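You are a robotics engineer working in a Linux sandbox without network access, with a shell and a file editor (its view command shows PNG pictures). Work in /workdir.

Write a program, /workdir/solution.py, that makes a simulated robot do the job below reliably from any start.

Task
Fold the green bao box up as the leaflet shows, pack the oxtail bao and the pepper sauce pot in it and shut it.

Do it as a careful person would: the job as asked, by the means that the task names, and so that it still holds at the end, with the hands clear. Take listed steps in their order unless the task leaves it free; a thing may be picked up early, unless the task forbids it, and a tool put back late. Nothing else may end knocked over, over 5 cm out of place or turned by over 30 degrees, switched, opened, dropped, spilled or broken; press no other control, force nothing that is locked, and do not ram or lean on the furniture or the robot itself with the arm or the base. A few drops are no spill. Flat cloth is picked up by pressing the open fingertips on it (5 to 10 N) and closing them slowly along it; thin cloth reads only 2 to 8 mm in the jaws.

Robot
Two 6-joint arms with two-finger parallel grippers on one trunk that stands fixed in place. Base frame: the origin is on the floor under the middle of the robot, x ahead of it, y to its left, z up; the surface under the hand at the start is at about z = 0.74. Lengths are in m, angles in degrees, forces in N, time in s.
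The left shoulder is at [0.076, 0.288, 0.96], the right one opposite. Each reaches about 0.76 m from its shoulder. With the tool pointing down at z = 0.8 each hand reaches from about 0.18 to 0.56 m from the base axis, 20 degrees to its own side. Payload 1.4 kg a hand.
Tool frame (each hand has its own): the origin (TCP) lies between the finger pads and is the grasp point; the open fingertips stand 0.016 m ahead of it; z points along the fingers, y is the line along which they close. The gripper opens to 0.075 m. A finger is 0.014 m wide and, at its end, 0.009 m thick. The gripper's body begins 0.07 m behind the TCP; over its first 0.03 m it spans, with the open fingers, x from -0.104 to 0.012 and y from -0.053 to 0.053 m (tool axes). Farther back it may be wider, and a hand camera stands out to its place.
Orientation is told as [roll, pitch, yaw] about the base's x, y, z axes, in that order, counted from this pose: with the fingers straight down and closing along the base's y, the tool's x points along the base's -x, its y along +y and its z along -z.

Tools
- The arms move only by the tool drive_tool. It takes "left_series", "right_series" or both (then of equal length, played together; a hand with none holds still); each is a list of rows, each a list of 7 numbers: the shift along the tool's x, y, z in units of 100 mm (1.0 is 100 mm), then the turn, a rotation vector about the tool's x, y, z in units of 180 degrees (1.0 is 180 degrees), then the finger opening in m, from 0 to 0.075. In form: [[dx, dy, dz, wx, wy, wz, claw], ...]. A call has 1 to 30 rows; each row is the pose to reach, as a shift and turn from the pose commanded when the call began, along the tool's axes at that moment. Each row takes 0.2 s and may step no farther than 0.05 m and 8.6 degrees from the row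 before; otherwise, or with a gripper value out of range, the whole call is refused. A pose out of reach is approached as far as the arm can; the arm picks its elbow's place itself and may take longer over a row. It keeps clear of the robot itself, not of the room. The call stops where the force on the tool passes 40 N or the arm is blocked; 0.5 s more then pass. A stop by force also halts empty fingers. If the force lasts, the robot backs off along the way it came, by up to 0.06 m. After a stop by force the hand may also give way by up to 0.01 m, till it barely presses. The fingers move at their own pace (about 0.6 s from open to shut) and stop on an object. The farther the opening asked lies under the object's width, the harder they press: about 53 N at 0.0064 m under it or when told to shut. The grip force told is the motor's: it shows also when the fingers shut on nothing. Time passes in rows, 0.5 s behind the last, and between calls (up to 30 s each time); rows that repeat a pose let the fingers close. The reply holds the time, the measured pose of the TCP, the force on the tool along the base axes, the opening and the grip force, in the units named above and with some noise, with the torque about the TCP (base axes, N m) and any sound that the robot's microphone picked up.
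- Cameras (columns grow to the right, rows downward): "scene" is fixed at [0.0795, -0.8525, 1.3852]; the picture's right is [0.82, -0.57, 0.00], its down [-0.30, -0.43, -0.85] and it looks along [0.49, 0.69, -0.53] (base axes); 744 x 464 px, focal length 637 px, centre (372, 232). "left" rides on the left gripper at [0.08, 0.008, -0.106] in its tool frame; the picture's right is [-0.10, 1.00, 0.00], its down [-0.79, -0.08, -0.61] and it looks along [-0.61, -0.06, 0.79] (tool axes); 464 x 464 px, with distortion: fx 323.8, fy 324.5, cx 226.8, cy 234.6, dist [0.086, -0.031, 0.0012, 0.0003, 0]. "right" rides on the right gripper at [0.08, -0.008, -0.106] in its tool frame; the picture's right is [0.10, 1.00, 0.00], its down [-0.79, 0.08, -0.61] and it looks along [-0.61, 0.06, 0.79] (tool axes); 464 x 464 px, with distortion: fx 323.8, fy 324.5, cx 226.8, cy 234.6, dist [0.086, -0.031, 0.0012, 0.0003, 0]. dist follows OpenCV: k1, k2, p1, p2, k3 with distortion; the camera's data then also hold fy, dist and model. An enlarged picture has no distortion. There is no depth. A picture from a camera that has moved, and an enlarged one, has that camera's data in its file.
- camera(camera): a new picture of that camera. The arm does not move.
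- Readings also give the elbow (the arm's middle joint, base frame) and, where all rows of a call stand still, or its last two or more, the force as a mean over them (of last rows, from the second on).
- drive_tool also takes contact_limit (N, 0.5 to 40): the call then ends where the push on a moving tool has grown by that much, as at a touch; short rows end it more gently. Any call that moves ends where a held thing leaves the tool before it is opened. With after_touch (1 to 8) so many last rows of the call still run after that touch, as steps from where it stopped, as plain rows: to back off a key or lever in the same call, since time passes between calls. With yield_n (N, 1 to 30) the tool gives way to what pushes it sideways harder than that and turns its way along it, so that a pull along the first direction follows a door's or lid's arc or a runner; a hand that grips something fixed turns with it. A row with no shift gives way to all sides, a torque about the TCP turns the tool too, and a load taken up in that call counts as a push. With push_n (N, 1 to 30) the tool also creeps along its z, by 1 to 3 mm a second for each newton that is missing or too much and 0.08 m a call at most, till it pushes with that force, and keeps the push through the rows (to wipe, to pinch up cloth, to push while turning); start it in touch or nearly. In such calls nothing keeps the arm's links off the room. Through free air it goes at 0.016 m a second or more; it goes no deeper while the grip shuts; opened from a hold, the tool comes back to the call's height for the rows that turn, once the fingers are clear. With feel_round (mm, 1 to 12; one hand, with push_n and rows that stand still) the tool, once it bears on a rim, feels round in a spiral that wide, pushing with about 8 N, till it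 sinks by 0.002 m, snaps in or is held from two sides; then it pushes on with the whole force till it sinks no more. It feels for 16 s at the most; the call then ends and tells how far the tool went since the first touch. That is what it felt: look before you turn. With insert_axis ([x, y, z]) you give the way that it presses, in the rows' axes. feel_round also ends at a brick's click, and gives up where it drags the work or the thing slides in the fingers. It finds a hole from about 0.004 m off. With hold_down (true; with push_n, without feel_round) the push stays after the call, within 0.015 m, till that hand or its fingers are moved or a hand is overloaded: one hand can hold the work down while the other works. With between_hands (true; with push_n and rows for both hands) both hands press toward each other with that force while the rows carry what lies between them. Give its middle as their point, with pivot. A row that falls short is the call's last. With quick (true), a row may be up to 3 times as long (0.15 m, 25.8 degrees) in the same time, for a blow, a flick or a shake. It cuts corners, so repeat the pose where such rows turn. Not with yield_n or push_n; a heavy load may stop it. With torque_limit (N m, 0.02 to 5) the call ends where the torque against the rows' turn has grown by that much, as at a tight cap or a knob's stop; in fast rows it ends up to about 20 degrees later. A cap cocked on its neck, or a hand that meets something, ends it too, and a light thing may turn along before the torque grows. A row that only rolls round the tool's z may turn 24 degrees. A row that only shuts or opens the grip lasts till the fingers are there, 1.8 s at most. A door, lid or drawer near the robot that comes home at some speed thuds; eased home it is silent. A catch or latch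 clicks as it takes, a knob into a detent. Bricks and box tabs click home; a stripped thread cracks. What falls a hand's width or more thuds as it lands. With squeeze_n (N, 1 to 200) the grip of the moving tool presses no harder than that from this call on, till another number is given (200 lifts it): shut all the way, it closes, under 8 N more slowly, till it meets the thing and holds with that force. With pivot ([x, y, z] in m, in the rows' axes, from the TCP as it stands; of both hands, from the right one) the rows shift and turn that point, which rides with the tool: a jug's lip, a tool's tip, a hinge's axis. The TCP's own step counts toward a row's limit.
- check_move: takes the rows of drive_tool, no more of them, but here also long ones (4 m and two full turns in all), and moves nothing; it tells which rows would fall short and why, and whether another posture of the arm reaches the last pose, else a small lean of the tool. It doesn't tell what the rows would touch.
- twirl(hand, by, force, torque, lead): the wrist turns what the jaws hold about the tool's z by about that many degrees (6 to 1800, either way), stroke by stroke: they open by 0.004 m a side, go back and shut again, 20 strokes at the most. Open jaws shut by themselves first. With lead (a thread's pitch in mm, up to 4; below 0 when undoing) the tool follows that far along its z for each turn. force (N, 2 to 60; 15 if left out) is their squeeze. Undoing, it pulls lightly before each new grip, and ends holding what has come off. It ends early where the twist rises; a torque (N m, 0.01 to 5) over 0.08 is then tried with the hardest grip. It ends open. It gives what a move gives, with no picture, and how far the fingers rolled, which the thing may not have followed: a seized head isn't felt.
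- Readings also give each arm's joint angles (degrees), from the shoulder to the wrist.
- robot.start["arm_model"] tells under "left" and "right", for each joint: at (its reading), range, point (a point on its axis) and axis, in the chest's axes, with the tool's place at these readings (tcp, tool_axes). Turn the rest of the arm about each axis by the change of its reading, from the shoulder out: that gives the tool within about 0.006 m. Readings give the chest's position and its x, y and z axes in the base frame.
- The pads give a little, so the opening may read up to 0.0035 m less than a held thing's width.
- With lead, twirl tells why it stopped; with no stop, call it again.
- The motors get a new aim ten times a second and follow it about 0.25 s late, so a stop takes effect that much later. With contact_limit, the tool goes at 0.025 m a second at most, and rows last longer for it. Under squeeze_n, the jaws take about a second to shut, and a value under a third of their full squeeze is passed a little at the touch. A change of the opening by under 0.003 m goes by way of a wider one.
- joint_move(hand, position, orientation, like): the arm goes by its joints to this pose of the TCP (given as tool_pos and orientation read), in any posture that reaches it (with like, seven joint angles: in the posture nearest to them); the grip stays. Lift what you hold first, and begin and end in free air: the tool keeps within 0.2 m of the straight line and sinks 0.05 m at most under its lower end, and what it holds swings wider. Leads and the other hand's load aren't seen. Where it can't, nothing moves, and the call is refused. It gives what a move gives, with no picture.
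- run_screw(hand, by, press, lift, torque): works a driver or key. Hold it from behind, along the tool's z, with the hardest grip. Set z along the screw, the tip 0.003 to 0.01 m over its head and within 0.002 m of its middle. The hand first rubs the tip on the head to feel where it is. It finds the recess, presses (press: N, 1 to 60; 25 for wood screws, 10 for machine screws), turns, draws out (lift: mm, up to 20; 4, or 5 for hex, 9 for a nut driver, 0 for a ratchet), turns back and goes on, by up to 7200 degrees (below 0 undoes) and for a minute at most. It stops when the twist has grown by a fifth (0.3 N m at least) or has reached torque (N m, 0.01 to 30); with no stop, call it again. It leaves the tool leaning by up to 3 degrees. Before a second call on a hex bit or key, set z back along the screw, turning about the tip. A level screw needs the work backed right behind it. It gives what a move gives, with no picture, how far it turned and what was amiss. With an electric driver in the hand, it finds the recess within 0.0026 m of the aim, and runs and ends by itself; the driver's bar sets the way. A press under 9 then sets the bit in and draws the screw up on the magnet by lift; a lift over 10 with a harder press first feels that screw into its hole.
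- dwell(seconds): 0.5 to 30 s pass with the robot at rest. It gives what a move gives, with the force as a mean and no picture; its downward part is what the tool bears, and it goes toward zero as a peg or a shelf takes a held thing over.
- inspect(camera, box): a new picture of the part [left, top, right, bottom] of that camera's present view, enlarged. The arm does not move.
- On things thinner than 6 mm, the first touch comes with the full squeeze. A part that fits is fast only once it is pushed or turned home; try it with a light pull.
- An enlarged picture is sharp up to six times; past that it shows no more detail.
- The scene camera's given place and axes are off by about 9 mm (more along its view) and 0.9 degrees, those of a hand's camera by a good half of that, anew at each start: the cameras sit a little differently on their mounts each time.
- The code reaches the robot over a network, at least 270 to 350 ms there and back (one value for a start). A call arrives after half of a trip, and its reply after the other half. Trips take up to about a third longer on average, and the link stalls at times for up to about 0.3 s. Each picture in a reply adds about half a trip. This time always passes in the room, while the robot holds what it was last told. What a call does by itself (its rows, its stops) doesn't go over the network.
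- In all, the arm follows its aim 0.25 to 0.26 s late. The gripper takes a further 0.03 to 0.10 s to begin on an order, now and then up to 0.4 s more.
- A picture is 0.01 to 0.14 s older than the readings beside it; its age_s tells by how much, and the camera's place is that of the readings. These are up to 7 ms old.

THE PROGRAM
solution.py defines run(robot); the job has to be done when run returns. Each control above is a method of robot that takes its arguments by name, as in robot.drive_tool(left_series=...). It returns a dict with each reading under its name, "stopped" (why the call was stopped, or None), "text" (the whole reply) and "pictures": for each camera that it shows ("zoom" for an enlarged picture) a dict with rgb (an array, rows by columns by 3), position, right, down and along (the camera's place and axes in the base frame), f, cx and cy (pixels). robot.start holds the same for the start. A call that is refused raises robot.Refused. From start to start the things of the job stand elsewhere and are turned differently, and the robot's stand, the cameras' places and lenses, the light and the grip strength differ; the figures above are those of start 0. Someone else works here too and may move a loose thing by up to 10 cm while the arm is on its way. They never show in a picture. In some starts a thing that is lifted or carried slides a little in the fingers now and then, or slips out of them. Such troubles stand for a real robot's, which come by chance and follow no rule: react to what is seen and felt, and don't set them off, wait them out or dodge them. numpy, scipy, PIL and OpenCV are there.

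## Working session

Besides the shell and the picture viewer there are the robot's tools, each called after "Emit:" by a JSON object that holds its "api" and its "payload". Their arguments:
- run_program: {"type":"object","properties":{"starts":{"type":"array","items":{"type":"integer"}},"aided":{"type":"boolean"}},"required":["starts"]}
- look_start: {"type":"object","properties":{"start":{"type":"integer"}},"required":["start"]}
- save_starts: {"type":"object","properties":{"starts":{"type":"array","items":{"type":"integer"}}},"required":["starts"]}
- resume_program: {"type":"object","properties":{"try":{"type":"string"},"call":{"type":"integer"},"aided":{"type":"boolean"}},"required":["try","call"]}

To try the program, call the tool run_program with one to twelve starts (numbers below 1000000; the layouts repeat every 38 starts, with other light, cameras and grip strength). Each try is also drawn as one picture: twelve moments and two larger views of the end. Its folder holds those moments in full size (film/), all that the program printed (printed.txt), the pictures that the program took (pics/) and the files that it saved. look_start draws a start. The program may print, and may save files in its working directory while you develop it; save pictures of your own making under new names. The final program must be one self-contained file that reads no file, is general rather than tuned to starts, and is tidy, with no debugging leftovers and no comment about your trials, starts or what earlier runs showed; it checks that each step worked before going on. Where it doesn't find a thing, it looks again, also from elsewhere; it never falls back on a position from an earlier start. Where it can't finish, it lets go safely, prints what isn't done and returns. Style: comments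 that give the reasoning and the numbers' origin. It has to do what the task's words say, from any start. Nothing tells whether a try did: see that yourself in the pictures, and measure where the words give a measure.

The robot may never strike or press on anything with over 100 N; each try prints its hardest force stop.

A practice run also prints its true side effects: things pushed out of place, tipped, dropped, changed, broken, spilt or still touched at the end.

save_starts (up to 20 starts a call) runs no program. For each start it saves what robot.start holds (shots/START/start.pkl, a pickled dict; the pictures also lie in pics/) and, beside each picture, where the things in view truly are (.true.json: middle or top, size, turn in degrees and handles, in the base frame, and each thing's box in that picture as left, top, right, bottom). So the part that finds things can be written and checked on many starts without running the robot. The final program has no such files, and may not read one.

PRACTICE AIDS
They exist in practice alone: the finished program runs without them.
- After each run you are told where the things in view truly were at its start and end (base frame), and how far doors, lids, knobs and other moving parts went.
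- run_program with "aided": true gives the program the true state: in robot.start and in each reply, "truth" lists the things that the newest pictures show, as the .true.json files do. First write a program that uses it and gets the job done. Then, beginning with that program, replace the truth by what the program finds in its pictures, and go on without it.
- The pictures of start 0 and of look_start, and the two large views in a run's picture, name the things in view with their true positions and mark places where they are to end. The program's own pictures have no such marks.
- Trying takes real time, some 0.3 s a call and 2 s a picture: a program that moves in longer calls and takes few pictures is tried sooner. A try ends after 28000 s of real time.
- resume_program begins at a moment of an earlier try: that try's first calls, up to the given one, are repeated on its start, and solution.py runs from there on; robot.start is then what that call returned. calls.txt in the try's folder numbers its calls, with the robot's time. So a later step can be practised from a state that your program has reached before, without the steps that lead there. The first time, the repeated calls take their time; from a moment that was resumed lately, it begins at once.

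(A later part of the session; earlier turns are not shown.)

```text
truly, parts that move: green bao box left wall top turns from 90 (shut) to 0 (open) degrees: 0 at the start, -0.5 to 87.8 on the way, 85.2 at the end; green bao box left front ear turns from 90 (shut) to 0 (open) degrees: -0 at the start, -12.7 to 158.6 on the way, 89.5 at the end; green bao box left outer wall turns from 90 (shut) to 0 (open) degrees: -0 at the start, -0.6 to 90.4 on the way, 89.6 at the end; green bao box left inner wall turns from 90 (shut) to 0 (open) degrees: 0 at the start, 0 to 136 on the way, 94.2 at the end; green bao box left back ear turns from 90 (shut) to 0 (open) degrees: 0 at the start, -17.3 to 165 on the way, 89.5 at the end; green bao box front wall turns from 90 (shut) to 0 (open) degrees: 0 at the start, 0 to 147.1 on the way, 89.2 at the end; green bao box back wall turns from 90 (shut) to 0 (open) degrees: -0 at the start, -0 to 148.4 on the way, 91.1 at the end; green bao box left lid wing turns from 90 (shut) to 0 (open) degrees: 0 at the start, -37.1 to 169.2 on the way, 91 at the end
The box is folded, packed and shut.

start 525893: the program ran to its end; ended at 1134 s after 510 calls; force stops 0; side effects: none; picture: runs/097_start525893/film.png
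truly, at the start (base frame, m): green bao box middle [0.453, -0.028, 0.741], turned -79.0 degrees; oxtail bao middle [0.588, 0.203, 0.761], turned 63.0 degrees; green bao box inside top [0.456, -0.027, 0.742], turned -79.0 degrees; pepper sauce pot middle [0.563, -0.352, 0.756], turned 124.0 degrees; green bao box right front ear middle [0.389, -0.156, 0.741], turned to -0.0 degrees (shut 90.0, open 0.0); green bao box right outer wall middle [0.477, -0.15, 0.741], turned to -0.0 degrees (shut 90.0, open 0.0); green bao box front wall middle [0.365, -0.045, 0.741], turned to 0.0 degrees (shut 90.0, open 0.0); green bao box right wall top middle [0.484, -0.185, 0.741], turned to 0.0 degrees (shut 90.0, open 0.0); green bao box right inner wall middle [0.491, -0.22, 0.741], turned to 0.0 degrees (shut 90.0, open 0.0); green bao box right back ear middle [0.561, -0.122, 0.741], turned to 0.0 degrees (shut 90.0, open 0.0); green bao box left front ear middle [0.344, 0.066, 0.741], turned to -0.0 degrees (shut 90.0, open 0.0); green bao box back wall middle [0.54, -0.01, 0.741], turned to -0.0 degrees (shut 90.0, open 0.0); green bao box left outer wall middle [0.428, 0.094, 0.741], turned to -0.0 degrees (shut 90.0, open 0.0); green bao box right lid wing middle [0.649, -0.099, 0.741], turned to 0.0 degrees (shut 90.0, open 0.0); green bao box left wall top middle [0.421, 0.129, 0.741], turned to 0.0 degrees (shut 90.0, open 0.0); green bao box left back ear middle [0.516, 0.1, 0.741], turned to 0.0 degrees (shut 90.0, open 0.0)
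truly, at the end (base frame, m): green bao box middle [0.417, -0.001, 0.741], turned -91.0 degrees; green bao box right wall top middle [0.415, -0.089, 0.808], turned to 88.5 degrees (shut 90.0, open 0.0); green bao box left wall top middle [0.418, 0.088, 0.808], turned to 86.0 degrees (shut 90.0, open 0.0); green bao box right outer wall middle [0.415, -0.092, 0.775], turned to 89.6 degrees (shut 90.0, open 0.0); green bao box right front ear middle [0.384, -0.089, 0.773], turned to 89.5 degrees (shut 90.0, open 0.0); green bao box right lid wing middle [0.418, -0.083, 0.781], turned to 90.7 degrees (shut 90.0, open 0.0); green bao box right inner wall middle [0.415, -0.087, 0.775], turned to 90.9 degrees (shut 90.0, open 0.0); green bao box left outer wall middle [0.418, 0.09, 0.775], turned to 89.6 degrees (shut 90.0, open 0.0); green bao box left lid wing middle [0.421, 0.081, 0.781], turned to 91.8 degrees (shut 90.0, open 0.0); green bao box left inner wall middle [0.418, 0.085, 0.775], turned to 93.4 degrees (shut 90.0, open 0.0); green bao box lid middle [0.419, -0.001, 0.806], turned to 93.3 degrees (shut 90.0, open 0.0); green bao box front wall middle [0.361, 0.0, 0.774], turned to 90.4 degrees (shut 90.0, open 0.0); green bao box tuck flap middle [0.364, 0.0, 0.773], turned to 86.1 degrees (shut 90.0, open 0.0); green bao box back wall middle [0.473, -0.002, 0.775], turned to 88.8 degrees (shut 90.0, open 0.0); leaflet middle [0.767, -0.369, 0.873], turned -79.0 degrees
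truly, parts that move: green bao box right front ear turns from 90 (shut) to 0 (open) degrees: -0 at the start, -12 to 161.7 on the way, 89.5 at the end; green bao box right outer wall turns from 90 (shut) to 0 (open) degrees: -0 at the start, -1.9 to 90.3 on the way, 89.6 at the end; green bao box front wall turns from 90 (shut) to 0 (open) degrees: 0 at the start, 0 to 146.8 on the way, 90.4 at the end; green bao box right wall top turns from 90 (shut) to 0 (open) degrees: 0 at the start, -0.7 to 103.4 on the way, 88.5 at the end; green bao box right inner wall turns from 90 (shut) to 0 (open) degrees: 0 at the start, 0 to 107.1 on the way, 90.9 at the end; green bao box right back ear turns from 90 (shut) to 0 (open) degrees: 0 at the start, -14.5 to 164.4 on the way, 89.5 at the end; green bao box left front ear turns from 90 (shut) to 0 (open) degrees: -0 at the start, -12 to 162.7 on the way, 89.5 at the end; green bao box back wall turns from 90 (shut) to 0 (open) degrees: -0 at the start, -0 to 147.6 on the way, 88.8 at the end
The box is folded, packed and shut.

start 103294: the program ran to its end; ended at 1151 s after 512 calls; force stops 0; side effects: none; picture: runs/097_start103294/film.png
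truly, at the start (base frame, m): green bao box middle [0.436, -0.034, 0.741], turned -78.0 degrees; oxtail bao middle [0.483, 0.356, 0.761], turned -5.0 degrees; green bao box inside top [0.44, -0.033, 0.742], turned -78.0 degrees; pepper sauce pot middle [0.341, -0.236, 0.756], turned -117.0 degrees; green bao box right front ear middle [0.374, -0.163, 0.741], turned to -0.0 degrees (shut 90.0, open 0.0); green bao box front wall middle [0.349, -0.052, 0.741], turned to 0.0 degrees (shut 90.0, open 0.0); green bao box right outer wall middle [0.462, -0.156, 0.741], turned to -0.0 degrees (shut 90.0, open 0.0); green bao box right wall top middle [0.469, -0.191, 0.741], turned to 0.0 degrees (shut 90.0, open 0.0); green bao box right inner wall middle [0.477, -0.225, 0.741], turned to 0.0 degrees (shut 90.0, open 0.0); green bao box left front ear middle [0.327, 0.059, 0.741], turned to -0.0 degrees (shut 90.0, open 0.0); green bao box right back ear middle [0.545, -0.127, 0.741], turned to 0.0 degrees (shut 90.0, open 0.0); green bao box back wall middle [0.524, -0.015, 0.741], turned to -0.0 degrees (shut 90.0, open 0.0); green bao box left outer wall middle [0.41, 0.088, 0.741], turned to -0.0 degrees (shut 90.0, open 0.0); green bao box left wall top middle [0.403, 0.123, 0.741], turned to 0.0 degrees (shut 90.0, open 0.0); green bao box left back ear middle [0.498, 0.095, 0.741], turned to 0.0 degrees (shut 90.0, open 0.0); green bao box left inner wall middle [0.395, 0.157, 0.741], turned to 0.0 degrees (shut 90.0, open 0.0)
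truly, at the end (base frame, m): green bao box middle [0.412, 0.011, 0.741], turned -90.0 degrees; green bao box left wall top middle [0.412, 0.1, 0.808], turned to 85.2 degrees (shut 90.0, open 0.0); green bao box right wall top middle [0.413, -0.078, 0.808], turned to 87.7 degrees (shut 90.0, open 0.0); green bao box left outer wall middle [0.412, 0.102, 0.775], turned to 89.6 degrees (shut 90.0, open 0.0); green bao box left lid wing middle [0.414, 0.094, 0.781], turned to 89.9 degrees (shut 90.0, open 0.0); green bao box left front ear middle [0.381, 0.099, 0.773], turned to 89.5 degrees (shut 90.0, open 0.0); green bao box left inner wall middle [0.412, 0.097, 0.775], turned to 94.2 degrees (shut 90.0, open 0.0); green bao box right outer wall middle [0.413, -0.08, 0.775], turned to 89.6 degrees (shut 90.0, open 0.0); green bao box right lid wing middle [0.415, -0.072, 0.781], turned to 89.7 degrees (shut 90.0, open 0.0); green bao box right inner wall middle [0.413, -0.075, 0.775], turned to 91.7 degrees (shut 90.0, open 0.0); green bao box lid middle [0.414, 0.011, 0.806], turned to 92.8 degrees (shut 90.0, open 0.0); green bao box front wall middle [0.356, 0.011, 0.774], turned to 89.5 degrees (shut 90.0, open 0.0); green bao box tuck flap middle [0.359, 0.011, 0.773], turned to 86.7 degrees (shut 90.0, open 0.0); green bao box back wall middle [0.469, 0.011, 0.775], turned to 89.3 degrees (shut 90.0, open 0.0); leaflet middle [0.804, -0.36, 0.873], turned -94.0 degrees
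truly, parts that move: green bao box right front ear turns from 90 (shut) to 0 (open) degrees: -0 at the start, -14.6 to 163.7 on the way, 89.5 at the end; green bao box front wall turns from 90 (shut) to 0 (open) degrees: 0 at the start, 0 to 148 on the way, 89.5 at the end; green bao box right outer wall turns from 90 (shut) to 0 (open) degrees: -0 at the start, -3.8 to 90.4 on the way, 89.6 at the end; green bao box right wall top turns from 90 (shut) to 0 (open) degrees: 0 at the start, -0.8 to 102.6 on the way, 87.7 at the end; green bao box right inner wall turns from 90 (shut) to 0 (open) degrees: 0 at the start, 0 to 106.3 on the way, 91.7 at the end; green bao box left front ear turns from 90 (shut) to 0 (open) degrees: -0 at the start, -14.6 to 161.9 on the way, 89.5 at the end; green bao box right back ear turns from 90 (shut) to 0 (open) degrees: 0 at the start, -15.1 to 165.1 on the way, 89.5 at the end; green bao box back wall turns from 90 (shut) to 0 (open) degrees: -0 at the start, -0 to 147.9 on the way, 89.3 at the end
The box is folded, packed and shut.

start 706135: the program ran to its end; ended at 1093 s after 495 calls; force stops 0; side effects: none; picture: runs/097_start706135/film.png
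truly, at the start (base frame, m): green bao box middle [0.42, 0.044, 0.741], turned -92.0 degrees; oxtail bao middle [0.358, 0.377, 0.761], turned -159.0 degrees; green bao box inside top [0.424, 0.044, 0.742], turned -92.0 degrees; pepper sauce pot middle [0.558, -0.153, 0.756], turned 156.0 degrees; square curry jar middle [0.505, -0.72, 0.79], turned -98.0 degrees; square allspice jar middle [0.595, -0.67, 0.79], turned -82.0 degrees; green bao box right inner wall middle [0.415, -0.152, 0.741], turned to 0.0 degrees (shut 90.0, open 0.0); green bao box right wall top middle [0.416, -0.117, 0.741], turned to 0.0 degrees (shut 90.0, open 0.0); green bao box left inner wall middle [0.426, 0.239, 0.741], turned to 0.0 degrees (shut 90.0, open 0.0); green bao box left wall top middle [0.425, 0.204, 0.741], turned to 0.0 degrees (shut 90.0, open 0.0); green bao box right outer wall middle [0.417, -0.081, 0.741], turned to -0.0 degrees (shut 90.0, open 0.0)
truly, at the end (base frame, m): green bao box middle [0.414, -0.003, 0.741], turned -88.0 degrees; green bao box right wall top middle [0.417, -0.092, 0.808], turned to 87.7 degrees (shut 90.0, open 0.0); green bao box left wall top middle [0.41, 0.086, 0.808], turned to 85.0 degrees (shut 90.0, open 0.0); green bao box right outer wall middle [0.417, -0.094, 0.775], turned to 89.6 degrees (shut 90.0, open 0.0); green bao box right lid wing middle [0.418, -0.086, 0.781], turned to 89.2 degrees (shut 90.0, open 0.0); green bao box right inner wall middle [0.417, -0.089, 0.775], turned to 91.6 degrees (shut 90.0, open 0.0); green bao box left outer wall middle [0.41, 0.088, 0.775], turned to 89.6 degrees (shut 90.0, open 0.0); green bao box left lid wing middle [0.412, 0.08, 0.781], turned to 89.5 degrees (shut 90.0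, open 0.0); green bao box left front ear middle [0.379, 0.084, 0.773], turned to 89.5 degrees (shut 90.0, open 0.0); green bao box left inner wall middle [0.41, 0.083, 0.775], turned to 94.3 degrees (shut 90.0, open 0.0); green bao box lid middle [0.415, -0.003, 0.806], turned to 92.2 degrees (shut 90.0, open 0.0); green bao box front wall middle [0.357, -0.005, 0.774], turned to 89.4 degrees (shut 90.0, open 0.0); green bao box tuck flap middle [0.36, -0.005, 0.773], turned to 87.4 degrees (shut 90.0, open 0.0); green bao box back wall middle [0.47, -0.001, 0.775], turned to 90.0 degrees (shut 90.0, open 0.0); leaflet middle [0.82, -0.256, 0.873], turned -90.0 degrees
truly, parts that move: green bao box right inner wall turns from 90 (shut) to 0 (open) degrees: 0 at the start, 0 to 107.2 on the way, 91.6 at the end; green bao box right wall top turns from 90 (shut) to 0 (open) degrees: 0 at the start, -0.7 to 100.6 on the way, 87.7 at the end; green bao box left inner wall turns from 90 (shut) to 0 (open) degrees: 0 at the start, 0 to 132.5 on the way, 94.3 at the end; green bao box left wall top turns from 90 (shut) to 0 (open) degrees: 0 at the start, -0.4 to 88 on the way, 85 at the end; green bao box right outer wall turns from 90 (shut) to 0 (open) degrees: -0 at the start, -3.9 to 90.3 on the way, 89.6 at the end; green bao box left front ear turns from 90 (shut) to 0 (open) degrees: -0 at the start, -9.9 to 161.8 on the way, 89.5 at the end; green bao box front wall turns from 90 (shut) to 0 (open) degrees: 0 at the start, 0 to 145.7 on the way, 89.4 at the end; green bao box left outer wall turns from 90 (shut) to 0 (open) degrees: -0 at the start, -0.5 to 90.4 on the way, 89.6 at the end
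The box is folded, packed and shut.

start 955680: the program ran to its end; ended at 1160 s after 503 calls; force stops 0; side effects: none; picture: runs/097_start955680/film.png
truly, at the start (base frame, m): green bao box middle [0.389, 0.067, 0.741], turned -50.0 degrees; oxtail bao middle [0.488, 0.475, 0.761], turned -33.0 degrees; green bao box inside top [0.392, 0.069, 0.742], turned -50.0 degrees; pepper sauce pot middle [0.501, -0.204, 0.756], turned 36.0 degrees; green bao box left wall top middle [0.285, 0.189, 0.741], turned to 0.0 degrees (shut 90.0, open 0.0); green bao box left inner wall middle [0.262, 0.216, 0.741], turned to 0.0 degrees (shut 90.0, open 0.0); green bao box left back ear middle [0.382, 0.21, 0.741], turned to 0.0 degrees (shut 90.0, open 0.0); green bao box left outer wall middle [0.308, 0.161, 0.741], turned to -0.0 degrees (shut 90.0, open 0.0); green bao box left lid wing middle [0.455, 0.264, 0.741], turned to 0.0 degrees (shut 90.0, open 0.0); green bao box left front ear middle [0.248, 0.096, 0.741], turned to -0.0 degrees (shut 90.0, open 0.0); green bao box back wall middle [0.457, 0.125, 0.741], turned to -0.0 degrees (shut 90.0, open 0.0); green bao box lid middle [0.524, 0.182, 0.741], turned to -0.0 degrees (shut 90.0, open 0.0); green bao box front wall middle [0.321, 0.009, 0.741], turned to 0.0 degrees (shut 90.0, open 0.0); green bao box tuck flap middle [0.589, 0.237, 0.741], turned to -0.0 degrees (shut 90.0, open 0.0); green bao box right back ear middle [0.529, 0.037, 0.741], turned to 0.0 degrees (shut 90.0, open 0.0); green bao box right outer wall middle [0.469, -0.028, 0.741], turned to -0.0 degrees (shut 90.0, open 0.0)
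truly, at the end (base frame, m): green bao box middle [0.418, 0.0, 0.741], turned -90.0 degrees; green bao box left wall top middle [0.418, 0.088, 0.808], turned to 85.4 degrees (shut 90.0, open 0.0); green bao box right wall top middle [0.418, -0.089, 0.808], turned to 88.8 degrees (shut 90.0, open 0.0); green bao box left outer wall middle [0.418, 0.091, 0.775], turned to 89.6 degrees (shut 90.0, open 0.0); green bao box right outer wall middle [0.418, -0.091, 0.775], turned to 89.6 degrees (shut 90.0, open 0.0); green bao box left lid wing middle [0.42, 0.082, 0.781], turned to 90.2 degrees (shut 90.0, open 0.0); green bao box right lid wing middle [0.42, -0.082, 0.781], turned to 91.1 degrees (shut 90.0, open 0.0); green bao box left inner wall middle [0.418, 0.086, 0.775], turned to 94.0 degrees (shut 90.0, open 0.0); green bao box right inner wall middle [0.418, -0.086, 0.775], turned to 90.5 degrees (shut 90.0, open 0.0); green bao box lid middle [0.42, 0.0, 0.806], turned to 92.9 degrees (shut 90.0, open 0.0); green bao box front wall middle [0.362, 0.0, 0.774], turned to 90.2 degrees (shut 90.0, open 0.0); green bao box tuck flap middle [0.364, 0.0, 0.773], turned to 86.5 degrees (shut 90.0, open 0.0); green bao box back wall middle [0.474, 0.0, 0.775], turned to 89.2 degrees (shut 90.0, open 0.0); leaflet middle [0.766, -0.154, 0.873], turned -97.0 degrees
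truly, parts that move: green bao box left wall top turns from 90 (shut) to 0 (open) degrees: 0 at the start, -0.5 to 87.8 on the way, 85.4 at the end; green bao box left inner wall turns from 90 (shut) to 0 (open) degrees: 0 at the start, 0 to 137.8 on the way, 94 at the end; green bao box left back ear turns from 90 (shut) to 0 (open) degrees: 0 at the start, -14.4 to 165.8 on the way, 89.5 at the end; green bao box left outer wall turns from 90 (shut) to 0 (open) degrees: -0 at the start, -0.5 to 90.4 on the way, 89.6 at the end; green bao box left lid wing turns from 90 (shut) to 0 (open) degrees: 0 at the start, -37.7 to 167.4 on the way, 90.2 at the end; green bao box left front ear turns from 90 (shut) to 0 (open) degrees: -0 at the start, -11.1 to 163.8 on the way, 89.5 at the end; green bao box back wall turns from 90 (shut) to 0 (open) degrees: -0 at the start, -0 to 147.6 on the way, 89.2 at the end; green bao box lid turns from 90 (shut) to 0 (open) degrees: -0 at the start, -3 to 92.9 on the way, 92.9 at the end
The box is folded, packed and shut.

start 196866: the program ran to its end; ended at 1230 s after 543 calls; force stops 0; side effects: none; picture: runs/097_start196866/film.png
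truly, at the start (base frame, m): green bao box middle [0.445, 0.106, 0.741], turned -157.0 degrees; oxtail bao middle [0.354, 0.319, 0.761], turned 109.0 degrees; green bao box inside top [0.446, 0.102, 0.742], turned -157.0 degrees; pepper sauce pot middle [0.497, -0.302, 0.756], turned 168.0 degrees; green bao box right front ear middle [0.306, 0.143, 0.741], turned to -0.0 degrees (shut 90.0, open 0.0); green bao box front wall middle [0.41, 0.188, 0.741], turned to 0.0 degrees (shut 90.0, open 0.0); green bao box right back ear middle [0.374, -0.019, 0.741], turned to 0.0 degrees (shut 90.0, open 0.0); green bao box right lid wing middle [0.414, -0.1, 0.741], turned to 0.0 degrees (shut 90.0, open 0.0); green bao box right inner wall middle [0.264, 0.03, 0.741], turned to 0.0 degrees (shut 90.0, open 0.0); green bao box right wall top middle [0.297, 0.044, 0.741], turned to 0.0 degrees (shut 90.0, open 0.0); green bao box right outer wall middle [0.33, 0.058, 0.741], turned to -0.0 degrees (shut 90.0, open 0.0); green bao box left front ear middle [0.515, 0.231, 0.741], turned to -0.0 degrees (shut 90.0, open 0.0); green bao box lid middle [0.513, -0.058, 0.741], turned to -0.0 degrees (shut 90.0, open 0.0); green bao box back wall middle [0.479, 0.024, 0.741], turned to -0.0 degrees (shut 90.0, open 0.0); green bao box tuck flap middle [0.546, -0.136, 0.741], turned to -0.0 degrees (shut 90.0, open 0.0); green bao box left outer wall middle [0.559, 0.154, 0.741], turned to -0.0 degrees (shut 90.0, open 0.0)
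truly, at the end (base frame, m): green bao box middle [0.418, 0.001, 0.741], turned -91.0 degrees; green bao box left wall top middle [0.419, 0.09, 0.808], turned to 88.6 degrees (shut 90.0, open 0.0); green bao box right wall top middle [0.416, -0.087, 0.808], turned to 89.7 degrees (shut 90.0, open 0.0); green bao box left outer wall middle [0.419, 0.092, 0.775], turned to 89.6 degrees (shut 90.0, open 0.0); green bao box right outer wall middle [0.416, -0.09, 0.775], turned to 89.6 degrees (shut 90.0, open 0.0); green bao box left lid wing middle [0.422, 0.084, 0.781], turned to 89.2 degrees (shut 90.0, open 0.0); green bao box left inner wall middle [0.419, 0.087, 0.775], turned to 90.8 degrees (shut 90.0, open 0.0); green bao box right front ear middle [0.385, -0.087, 0.773], turned to 89.5 degrees (shut 90.0, open 0.0); green bao box right lid wing middle [0.42, -0.081, 0.781], turned to 90.5 degrees (shut 90.0, open 0.0); green bao box right inner wall middle [0.416, -0.085, 0.775], turned to 89.7 degrees (shut 90.0, open 0.0); green bao box lid middle [0.421, 0.001, 0.806], turned to 93.7 degrees (shut 90.0, open 0.0); green bao box front wall middle [0.361, 0.002, 0.774], turned to 89.7 degrees (shut 90.0, open 0.0); green bao box tuck flap middle [0.365, 0.002, 0.773], turned to 85.7 degrees (shut 90.0, open 0.0); green bao box back wall middle [0.474, 0.001, 0.775], turned to 88.4 degrees (shut 90.0, open 0.0); leaflet middle [0.801, -0.186, 0.873], turned -87.0 degrees
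truly, parts that move: green bao box right front ear turns from 90 (shut) to 0 (open) degrees: -0 at the start, -11.5 to 164.3 on the way, 89.5 at the end; green bao box front wall turns from 90 (shut) to 0 (open) degrees: 0 at the start, 0 to 146.5 on the way, 89.7 at the end; green bao box right back ear turns from 90 (shut) to 0 (open) degrees: 0 at the start, -14.5 to 164.3 on the way, 89.5 at the end; green bao box right lid wing turns from 90 (shut) to 0 (open) degrees: 0 at the start, -0.7 to 167.4 on the way, 90.5 at the end; green bao box right inner wall turns from 90 (shut) to 0 (open) degrees: 0 at the start, -0.1 to 108.3 on the way, 89.7 at the end; green bao box right wall top turns from 90 (shut) to 0 (open) degrees: 0 at the start, -0.8 to 103.3 on the way, 89.7 at the end; green bao box right outer wall turns from 90 (shut) to 0 (open) degrees: -0 at the start, -3.2 to 90.4 on the way, 89.6 at the end; green bao box left front ear turns from 90 (shut) to 0 (open) degrees: -0 at the start, -11.5 to 162.7 on the way, 89.5 at the end
The box is folded, packed and shut.

start 787589: the program ran to its end; ended at 1173 s after 511 calls; force stops 0; side effects: none; picture: runs/097_start787589/film.png
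truly, at the start (base frame, m): green bao box middle [0.349, 0.08, 0.741], turned -90.0 degrees; oxtail bao middle [0.521, 0.307, 0.761], turned -117.0 degrees; green bao box inside top [0.353, 0.079, 0.742], turned -90.0 degrees; pepper sauce pot middle [0.292, -0.232, 0.756], turned 165.0 degrees; green bao box right wall top middle [0.348, -0.081, 0.741], turned to 0.0 degrees (shut 90.0, open 0.0); green bao box right inner wall middle [0.347, -0.116, 0.741], turned to 0.0 degrees (shut 90.0, open 0.0); green bao box right outer wall middle [0.348, -0.045, 0.741], turned to -0.0 degrees (shut 90.0, open 0.0); green bao box right front ear middle [0.26, -0.033, 0.741], turned to -0.0 degrees (shut 90.0, open 0.0); green bao box right back ear middle [0.436, -0.034, 0.741], turned to 0.0 degrees (shut 90.0, open 0.0); green bao box front wall middle [0.26, 0.08, 0.741], turned to 0.0 degrees (shut 90.0, open 0.0); green bao box back wall middle [0.438, 0.079, 0.741], turned to -0.0 degrees (shut 90.0, open 0.0); green bao box right lid wing middle [0.527, -0.03, 0.741], turned to 0.0 degrees (shut 90.0, open 0.0); green bao box lid middle [0.527, 0.078, 0.741], turned to -0.0 degrees (shut 90.0, open 0.0); green bao box left front ear middle [0.262, 0.193, 0.741], turned to -0.0 degrees (shut 90.0, open 0.0); green bao box left outer wall middle [0.35, 0.204, 0.741], turned to -0.0 degrees (shut 90.0, open 0.0); green bao box left inner wall middle [0.35, 0.275, 0.741], turned to 0.0 degrees (shut 90.0, open 0.0)
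truly, at the end (base frame, m): green bao box left wall top middle [0.421, 0.09, 0.808], turned to 84.1 degrees (shut 90.0, open 0.0); green bao box right wall top middle [0.42, -0.088, 0.808], turned to 88.0 degrees (shut 90.0, open 0.0); green bao box left outer wall middle [0.421, 0.092, 0.775], turned to 89.6 degrees (shut 90.0, open 0.0); green bao box left lid wing middle [0.423, 0.083, 0.781], turned to 90.4 degrees (shut 90.0, open 0.0); green bao box left inner wall middle [0.421, 0.087, 0.776], turned to 95.3 degrees (shut 90.0, open 0.0); green bao box right outer wall middle [0.42, -0.09, 0.775], turned to 89.6 degrees (shut 90.0, open 0.0); green bao box right lid wing middle [0.422, -0.082, 0.781], turned to 89.2 degrees (shut 90.0, open 0.0); green bao box right inner wall middle [0.42, -0.085, 0.775], turned to 91.3 degrees (shut 90.0, open 0.0); green bao box lid middle [0.423, 0.001, 0.806], turned to 92.8 degrees (shut 90.0, open 0.0); green bao box front wall middle [0.365, 0.001, 0.774], turned to 90.9 degrees (shut 90.0, open 0.0); green bao box tuck flap middle [0.367, 0.001, 0.773], turned to 86.7 degrees (shut 90.0, open 0.0); green bao box back wall middle [0.477, 0.0, 0.775], turned to 89.3 degrees (shut 90.0, open 0.0); leaflet middle [0.716, -0.277, 0.873], turned -98.0 degrees
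truly, parts that move: green bao box right wall top turns from 90 (shut) to 0 (open) degrees: 0 at the start, -0.8 to 102.5 on the way, 88 at the end; green bao box right inner wall turns from 90 (shut) to 0 (open) degrees: 0 at the start, 0 to 108.1 on the way, 91.3 at the end; green bao box right outer wall turns from 90 (shut) to 0 (open) degrees: -0 at the start, -2.4 to 90.4 on the way, 89.6 at the end; green bao box right front ear turns from 90 (shut) to 0 (open) degrees: -0 at the start, -10.9 to 166.3 on the way, 89.5 at the end; green bao box right back ear turns from 90 (shut) to 0 (open) degrees: 0 at the start, -16.3 to 163.9 on the way, 89.5 at the end; green bao box front wall turns from 90 (shut) to 0 (open) degrees: 0 at the start, 0 to 146.6 on the way, 90.9 at the end; green bao box back wall turns from 90 (shut) to 0 (open) degrees: -0 at the start, -0 to 148.2 on the way, 89.3 at the end; green bao box right lid wing turns from 90 (shut) to 0 (open) degrees: 0 at the start, -0.9 to 164.3 on the way, 89.2 at the end
The box is folded, packed and shut.

start 526198: the program ran to its end; ended at 1123 s after 500 calls; force stops 0; side effects: none; picture: runs/097_start526198/film.png
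truly, at the start (base frame, m): green bao box middle [0.316, 0.012, 0.741], turned -78.0 degrees; oxtail bao middle [0.438, 0.339, 0.761], turned -153.0 degrees; green bao box inside top [0.32, 0.013, 0.742], turned -78.0 degrees; pepper sauce pot middle [0.258, -0.293, 0.756], turned -5.0 degrees; green bao box left outer wall middle [0.29, 0.134, 0.741], turned to -0.0 degrees (shut 90.0, open 0.0); green bao box right outer wall middle [0.342, -0.11, 0.741], turned to -0.0 degrees (shut 90.0, open 0.0); green bao box right wall top middle [0.35, -0.145, 0.741], turned to 0.0 degrees (shut 90.0, open 0.0); green bao box left wall top middle [0.283, 0.169, 0.741], turned to 0.0 degrees (shut 90.0, open 0.0); green bao box right inner wall middle [0.357, -0.179, 0.741], turned to 0.0 degrees (shut 90.0, open 0.0); green bao box right front ear middle [0.254, -0.117, 0.741], turned to -0.0 degrees (shut 90.0, open 0.0); green bao box left back ear middle [0.379, 0.141, 0.741], turned to 0.0 degrees (shut 90.0, open 0.0); green bao box left inner wall middle [0.275, 0.203, 0.741], turned to 0.0 degrees (shut 90.0, open 0.0); green bao box left front ear middle [0.207, 0.104, 0.741], turned to -0.0 degrees (shut 90.0, open 0.0); green bao box right back ear middle [0.426, -0.08, 0.741], turned to 0.0 degrees (shut 90.0, open 0.0); green bao box back wall middle [0.404, 0.031, 0.741], turned to -0.0 degrees (shut 90.0, open 0.0); green bao box front wall middle [0.229, -0.007, 0.741], turned to 0.0 degrees (shut 90.0, open 0.0)
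truly, at the end (base frame, m): green bao box left wall top middle [0.414, 0.09, 0.808], turned to 85.8 degrees (shut 90.0, open 0.0); green bao box right wall top middle [0.417, -0.087, 0.808], turned to 87.5 degrees (shut 90.0, open 0.0); green bao box left outer wall middle [0.414, 0.093, 0.775], turned to 89.6 degrees (shut 90.0, open 0.0); green bao box right outer wall middle [0.417, -0.089, 0.775], turned to 89.6 degrees (shut 90.0, open 0.0); green bao box right lid wing middle [0.419, -0.081, 0.781], turned to 89.2 degrees (shut 90.0, open 0.0); green bao box left inner wall middle [0.414, 0.087, 0.775], turned to 93.6 degrees (shut 90.0, open 0.0); green bao box right inner wall middle [0.417, -0.084, 0.775], turned to 91.9 degrees (shut 90.0, open 0.0); green bao box lid middle [0.418, 0.002, 0.806], turned to 92.6 degrees (shut 90.0, open 0.0); green bao box front wall middle [0.36, 0.001, 0.774], turned to 90.5 degrees (shut 90.0, open 0.0); green bao box tuck flap middle [0.362, 0.001, 0.773], turned to 86.9 degrees (shut 90.0, open 0.0); green bao box back wall middle [0.472, 0.002, 0.775], turned to 89.5 degrees (shut 90.0, open 0.0); leaflet middle [0.718, -0.265, 0.873], turned -91.0 degrees
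truly, parts that move: green bao box left outer wall turns from 90 (shut) to 0 (open) degrees: -0 at the start, -0.7 to 90.4 on the way, 89.6 at the end; green bao box right outer wall turns from 90 (shut) to 0 (open) degrees: -0 at the start, -2.7 to 90.3 on the way, 89.6 at the end; green bao box right wall top turns from 90 (shut) to 0 (open) degrees: 0 at the start, -0.7 to 101.4 on the way, 87.5 at the end; green bao box left wall top turns from 90 (shut) to 0 (open) degrees: 0 at the start, -0.4 to 88 on the way, 85.8 at the end; green bao box right inner wall turns from 90 (shut) to 0 (open) degrees: 0 at the start, 0 to 106.6 on the way, 91.9 at the end; green bao box right front ear turns from 90 (shut) to 0 (open) degrees: -0 at the start, -8.9 to 164.4 on the way, 89.5 at the end; green bao box left back ear turns from 90 (shut) to 0 (open) degrees: 0 at the start, -13.7 to 164.1 on the way, 89.5 at the end; green bao box left inner wall turns from 90 (shut) to 0 (open) degrees: 0 at the start, 0 to 135.7 on the way, 93.6 at the end
The box is folded, packed and shut.

start 810610: the program ran to its end; ended at 1184 s after 561 calls; force stops 0; side effects: none; picture: runs/097_start810610/film.png
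truly, at the start (base frame, m): green bao box middle [0.315, 0.035, 0.741], turned -75.0 degrees; oxtail bao middle [0.425, 0.42, 0.761], turned -51.0 degrees; green bao box inside top [0.319, 0.036, 0.742], turned -75.0 degrees; pepper sauce pot middle [0.221, -0.244, 0.756], turned 21.0 degrees; green bao box right outer wall middle [0.348, -0.085, 0.741], turned to -0.0 degrees (shut 90.0, open 0.0); green bao box right wall top middle [0.357, -0.119, 0.741], turned to 0.0 degrees (shut 90.0, open 0.0); green bao box right front ear middle [0.26, -0.097, 0.741], turned to -0.0 degrees (shut 90.0, open 0.0); green bao box right inner wall middle [0.366, -0.153, 0.741], turned to 0.0 degrees (shut 90.0, open 0.0); green bao box right back ear middle [0.429, -0.051, 0.741], turned to 0.0 degrees (shut 90.0, open 0.0); green bao box front wall middle [0.229, 0.012, 0.741], turned to 0.0 degrees (shut 90.0, open 0.0); green bao box left outer wall middle [0.282, 0.155, 0.741], turned to -0.0 degrees (shut 90.0, open 0.0); green bao box left wall top middle [0.272, 0.19, 0.741], turned to 0.0 degrees (shut 90.0, open 0.0); green bao box back wall middle [0.401, 0.059, 0.741], turned to -0.0 degrees (shut 90.0, open 0.0); green bao box left inner wall middle [0.263, 0.224, 0.741], turned to 0.0 degrees (shut 90.0, open 0.0); green bao box left back ear middle [0.37, 0.168, 0.741], turned to 0.0 degrees (shut 90.0, open 0.0); green bao box left front ear middle [0.2, 0.121, 0.741], turned to -0.0 degrees (shut 90.0, open 0.0)
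truly, at the end (base frame, m): green bao box middle [0.413, 0.002, 0.741], turned -89.0 degrees; green bao box left wall top middle [0.411, 0.091, 0.808], turned to 85.3 degrees (shut 90.0, open 0.0); green bao box right wall top middle [0.415, -0.086, 0.808], turned to 86.4 degrees (shut 90.0, open 0.0); green bao box left outer wall middle [0.411, 0.093, 0.775], turned to 89.6 degrees (shut 90.0, open 0.0); green bao box left lid wing middle [0.413, 0.085, 0.781], turned to 89.2 degrees (shut 90.0, open 0.0); green bao box left inner wall middle [0.411, 0.088, 0.775], turned to 94.0 degrees (shut 90.0, open 0.0); green bao box right outer wall middle [0.415, -0.089, 0.775], turned to 89.6 degrees (shut 90.0, open 0.0); green bao box right front ear middle [0.384, -0.087, 0.773], turned to 89.5 degrees (shut 90.0, open 0.0); green bao box right lid wing middle [0.417, -0.081, 0.781], turned to 89.2 degrees (shut 90.0, open 0.0); green bao box right inner wall middle [0.415, -0.084, 0.775], turned to 92.9 degrees (shut 90.0, open 0.0); green bao box lid middle [0.415, 0.002, 0.806], turned to 92.6 degrees (shut 90.0, open 0.0); green bao box front wall middle [0.357, 0.001, 0.774], turned to 90.3 degrees (shut 90.0, open 0.0); green bao box tuck flap middle [0.36, 0.001, 0.773], turned to 86.9 degrees (shut 90.0, open 0.0); green bao box back wall middle [0.469, 0.004, 0.775], turned to 89.6 degrees (shut 90.0, open 0.0); leaflet middle [0.707, -0.265, 0.873], turned -92.0 degrees
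truly, parts that move: green bao box right outer wall turns from 90 (shut) to 0 (open) degrees: -0 at the start, -3.7 to 90.4 on the way, 89.6 at the end; green bao box right wall top turns from 90 (shut) to 0 (open) degrees: 0 at the start, -0.8 to 87.8 on the way, 86.4 at the end; green bao box right front ear turns from 90 (shut) to 0 (open) degrees: -0 at the start, -12.3 to 160.3 on the way, 89.5 at the end; green bao box right inner wall turns from 90 (shut) to 0 (open) degrees: 0 at the start, 0 to 124.2 on the way, 92.9 at the end; green bao box right back ear turns from 90 (shut) to 0 (open) degrees: 0 at the start, -15.3 to 164.3 on the way, 89.5 at the end; green bao box front wall turns from 90 (shut) to 0 (open) degrees: 0 at the start, 0 to 146.9 on the way, 90.3 at the end; green bao box left outer wall turns from 90 (shut) to 0 (open) degrees: -0 at the start, -0.7 to 90.4 on the way, 89.6 at the end; green bao box left wall top turns from 90 (shut) to 0 (open) degrees: 0 at the start, -0.4 to 88 on the way, 85.3 at the end
The box is folded, packed and shut.

start 567384: the program ran to its end; ended at 1170 s after 515 calls; force stops 0; side effects: none; picture: runs/097_start567384/film.png
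truly, at the start (base frame, m): green bao box middle [0.362, 0.111, 0.741], turned -110.0 degrees; oxtail bao middle [0.299, 0.465, 0.761], turned 6.0 degrees; green bao box inside top [0.366, 0.11, 0.742], turned -110.0 degrees; pepper sauce pot middle [0.505, -0.122, 0.756], turned 105.0 degrees; green bao box left front ear middle [0.318, 0.247, 0.741], turned to -0.0 degrees (shut 90.0, open 0.0); green bao box left outer wall middle [0.404, 0.228, 0.741], turned to -0.0 degrees (shut 90.0, open 0.0); green bao box left wall top middle [0.416, 0.262, 0.741], turned to 0.0 degrees (shut 90.0, open 0.0); green bao box left inner wall middle [0.428, 0.295, 0.741], turned to 0.0 degrees (shut 90.0, open 0.0); green bao box front wall middle [0.278, 0.141, 0.741], turned to 0.0 degrees (shut 90.0, open 0.0); green bao box left back ear middle [0.483, 0.188, 0.741], turned to 0.0 degrees (shut 90.0, open 0.0); green bao box back wall middle [0.446, 0.08, 0.741], turned to -0.0 degrees (shut 90.0, open 0.0); green bao box right front ear middle [0.241, 0.034, 0.741], turned to -0.0 degrees (shut 90.0, open 0.0); square allspice jar middle [0.545, -0.67, 0.79], turned -82.0 degrees; green bao box left lid wing middle [0.566, 0.152, 0.741], turned to 0.0 degrees (shut 90.0, open 0.0); square curry jar middle [0.455, -0.72, 0.79], turned -98.0 degrees; green bao box right outer wall middle [0.32, -0.006, 0.741], turned to -0.0 degrees (shut 90.0, open 0.0)
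truly, at the end (base frame, m): green bao box middle [0.415, 0.001, 0.741], turned -91.0 degrees; green bao box left wall top middle [0.417, 0.09, 0.808], turned to 85.5 degrees (shut 90.0, open 0.0); green bao box right wall top middle [0.414, -0.088, 0.808], turned to 87.0 degrees (shut 90.0, open 0.0); green bao box left outer wall middle [0.417, 0.092, 0.775], turned to 89.6 degrees (shut 90.0, open 0.0); green bao box left lid wing middle [0.419, 0.084, 0.781], turned to 89.4 degrees (shut 90.0, open 0.0); green bao box right outer wall middle [0.414, -0.09, 0.775], turned to 89.6 degrees (shut 90.0, open 0.0); green bao box left inner wall middle [0.417, 0.087, 0.775], turned to 93.8 degrees (shut 90.0, open 0.0); green bao box right lid wing middle [0.416, -0.082, 0.781], turned to 89.4 degrees (shut 90.0, open 0.0); green bao box right front ear middle [0.383, -0.087, 0.773], turned to 89.5 degrees (shut 90.0, open 0.0); green bao box right inner wall middle [0.414, -0.085, 0.775], turned to 92.3 degrees (shut 90.0, open 0.0); green bao box lid middle [0.418, 0.001, 0.806], turned to 93.0 degrees (shut 90.0, open 0.0); green bao box front wall middle [0.359, 0.002, 0.774], turned to 89.8 degrees (shut 90.0, open 0.0); green bao box tuck flap middle [0.362, 0.002, 0.773], turned to 86.4 degrees (shut 90.0, open 0.0); green bao box back wall middle [0.472, 0.0, 0.775], turned to 89.1 degrees (shut 90.0, open 0.0); leaflet middle [0.728, -0.268, 0.873], turned -100.0 degrees
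truly, parts that move: green bao box left front ear turns from 90 (shut) to 0 (open) degrees: -0 at the start, -11.9 to 162.4 on the way, 89.5 at the end; green bao box left outer wall turns from 90 (shut) to 0 (open) degrees: -0 at the start, -0.5 to 90.4 on the way, 89.6 at the end; green bao box left wall top turns from 90 (shut) to 0 (open) degrees: 0 at the start, -0.6 to 87.7 on the way, 85.5 at the end; green bao box left inner wall turns from 90 (shut) to 0 (open) degrees: 0 at the start, 0 to 135.4 on the way, 93.8 at the end; green bao box front wall turns from 90 (shut) to 0 (open) degrees: 0 at the start, 0 to 146.7 on the way, 89.8 at the end; green bao box left back ear turns from 90 (shut) to 0 (open) degrees: 0 at the start, -14.3 to 166 on the way, 89.5 at the end; green bao box back wall turns from 90 (shut) to 0 (open) degrees: -0 at the start, -0 to 147.5 on the way, 89.1 at the end; green bao box right front ear turns from 90 (shut) to 0 (open) degrees: -0 at the start, -11.9 to 165.7 on the way, 89.5 at the end
The box is folded, packed and shut.
```

```bash
cd /workdir && cmp solution.py final_096.py && echo same; ls runs/097_start602732 runs/097_start602732/film; ls runs/097_start602732/pics | grep png | tail -40 | tr '\n' ' '; tail -5 runs/097_start602732/calls.txt | cut -c1-200; for d in runs/097_*; do echo $d $(cat $d/printed.txt); done
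```

```text
same
runs/097_start602732:
calls.txt
film
film.png
pics
printed.txt
solution.py

runs/097_start602732/film:
00_0s.png
01_40s.png
02_81s.png
03_116s.png
04_167s.png
05_239s.png
06_401s.png
07_560s.png
08_736s.png
09_867s.png
10_1013s.png
11_1128s.png
427_left.png 428_right.png 429_zoom.png 432_left.png 435_left.png 438_left.png 449_left.png 451_left.png 452_right.png 453_zoom.png 456_right.png 459_right.png 462_right.png 473_right.png 475_left.png 476_right.png 477_zoom.png 486_left.png 487_right.png 488_zoom.png 489_left.png 490_right.png 491_zoom.png 497_left.png 498_zoom.png 505_left.png 506_zoom.png 509_left.png 510_right.png 511_zoom.png 515_right.png 516_zoom.png 524_right.png 525_zoom.png 528_left.png 529_right.png 530_zoom.png 546_left.png 547_right.png 548_zoom.png 491 1123.4 s drive_tool
492 1125.9 s drive_tool
493 1126.3 s camera
494 1126.9 s camera
495 1127.5 s inspect
runs/097_start103294 The box is folded, packed and shut.
runs/097_start110462 The box is folded, packed and shut.
runs/097_start196866 The box is folded, packed and shut.
runs/097_start525893 The box is folded, packed and shut.
runs/097_start526198 The box is folded, packed and shut.
runs/097_start567384 The box is folded, packed and shut.
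runs/097_start602732 The box is folded, packed and shut.
runs/097_start706135 The box is folded, packed and shut.
runs/097_start787589 The box is folded, packed and shut.
runs/097_start810610 The box is folded, packed and shut.
runs/097_start955680 The box is folded, packed and shut.
runs/097_start984307 The box is folded, packed and shut.
```

View /workdir/runs/097_start810610/film.png

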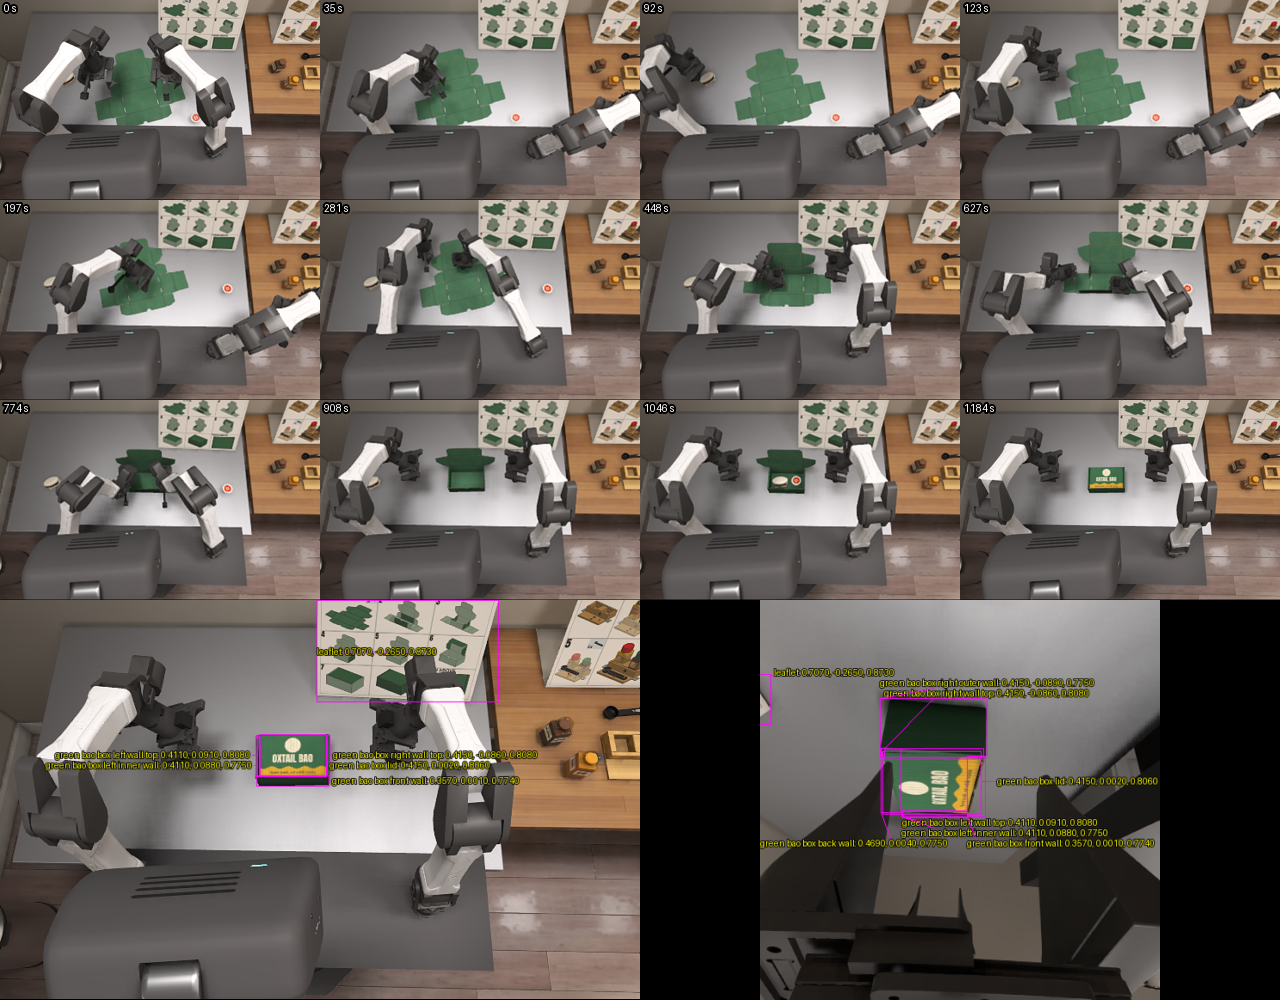

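```bash
cd /workdir && cat > tend.py <<'E'
import glob,cv2,numpy as np
T=[]
for d in sorted(glob.glob('runs/097_*')):
    z=sorted(glob.glob(d+'/pics/*_zoom.png')); row=[]
    for f in z[-2:]:
        a=cv2.imread(f); h,w=a.shape[:2]; a=cv2.resize(a[int(.15*h):int(.85*h),int(.15*w):int(.85*w)],(300,260),interpolation=cv2.INTER_AREA)
        a=(255*(a/255.)**0.7).astype(np.uint8); cv2.putText(a,d.split('start')[1],(3,16),0,0.55,(0,255,255),2); row.append(a)
    T.append(np.hstack(row))
cv2.imwrite('v/a.png',np.vstack([np.hstack(T[k:k+3]) for k in range(0,12,3)]))
E
python3 tend.py
for d in runs/097_*; do echo $d $(cmp $d/solution.py solution.py && echo samefile) $(grep -ci "stop\|left the\|thud" $d/calls.txt); done; grep -n "open(\|pickle\|truth\|np.load\|imread\|imwrite" solution.py; grep -n "print(" solution.py; grep -n -i "#.*\(start [0-9]\|trial\|earlier run\|TODO\|debug\)" solution.py; cat new/m_run.py
```

```text
runs/097_start103294 samefile 0
runs/097_start110462 samefile 0
runs/097_start196866 samefile 0
runs/097_start525893 samefile 0
runs/097_start526198 samefile 0
runs/097_start567384 samefile 0
runs/097_start602732 samefile 0
runs/097_start706135 samefile 0
runs/097_start787589 samefile 0
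runs/097_start810610 samefile 0
runs/097_start955680 samefile 0
runs/097_start984307 samefile 0
2027:            print(f"Stopped: {failure}. Not done: {'; '.join(name for name, _ in STAGES[number:])}.")
2031:                print("The hands could not be drawn clear.")
2033:    print("The box is folded, packed and shut.")
# ---------------------------------------------------------------- the job

def prepare(rig, items):
    """Calibrate roughly, clear the table, lay the blank ready, and calibrate again where the work is."""
    surveys = survey(rig)
    for item in items:
        park(rig, item)
    home(rig)
    see(rig)
    rig.place = BACK_PLACE
    bring_to_place(rig)
    survey(rig, surveys)
    home(rig)


def fold_back_wall(rig, items):
    see(rig)
    rig.flat = False
    repeat(rig, "the back wall could not be lifted",
           lambda: rig.folds["back"] > 35 and rig.folds["left wing"] < 8, raise_back, tries=6)
    repeat(rig, "the back wall does not stand", lambda: rig.folds["back"] > 77, overfold_back, tries=6)


def fold_front_wall(rig, items):
    rig.place = MAIN_PLACE
    bring_to_place(rig)
    repeat(rig, "the front wall does not stand", lambda: rig.folds["front"] > 78, overfold_front, tries=6)
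    if rig.folds["front"] < 84:       # the side walls lock more easily the less it leans out
        attempt(rig, overfold_front)


def fold_all_ears(rig, items):
    for arm in (rig.right, rig.left):
        repeat(rig, f"the {arm.side} ears are not in",
               lambda: min(rig.folds[f"{arm.side} {wall} ear"] for wall in ("back", "front")) >= EAR_IN,
               fold_ears, arm, tries=3)


def fold_sides(rig, items):
    for arm in rig.arms:
        repeat(rig, f"the {arm.side} side wall is not locked",
               lambda: arm.side in rig.locked and rig.folds[arm.side + " outer"] > 80, fold_side, arm)


def pack_items(rig, items):
    for item in items:
        bring_to_place(rig, 2)
        pack(rig, item)
        see(rig)
    attempt(rig, slide, True)


def fold_wings(rig, items):
    rig.folds.update(lid=0, tuck=0)       # no step has bent them yet, and the looks so far hardly showed them
    see(rig)
    for arm in rig.arms:
        repeat(rig, f"the lid's {arm.side} wing is not in",
               lambda: rig.folds[arm.side + " wing"] >= WING_IN and rig.folds["tuck"] >= TUCK_BENT,
               fold_lid_flaps, arm, tries=3)


def close_box(rig, items):
    repeat(rig, "the lid does not stay shut", lambda: rig.folds["back"] + rig.folds["lid"] > 172,
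           shut_lid, tries=3)


STAGES = [("get ready", prepare), ("fold the back wall up", fold_back_wall),
          ("fold the front wall up", fold_front_wall), ("fold the ears in", fold_all_ears),
          ("fold and lock the side walls", fold_sides), ("pack the bao and the pot", pack_items),
          ("fold the lid's wings and tuck", fold_wings), ("shut the lid", close_box)]


def run(robot):
    rig = Rig(robot)
    items = things_to_pack(rig)
    for number, (_, stage) in enumerate(STAGES):
        try:
            stage(rig, items)
        except (Failure, robot.Refused) as failure:
            print(f"Stopped: {failure}. Not done: {'; '.join(name for name, _ in STAGES[number:])}.")
            try:
                retreat(rig)
            except (Failure, robot.Refused):
                print("The hands could not be drawn clear.")
            return
    print("The box is folded, packed and shut.")
```

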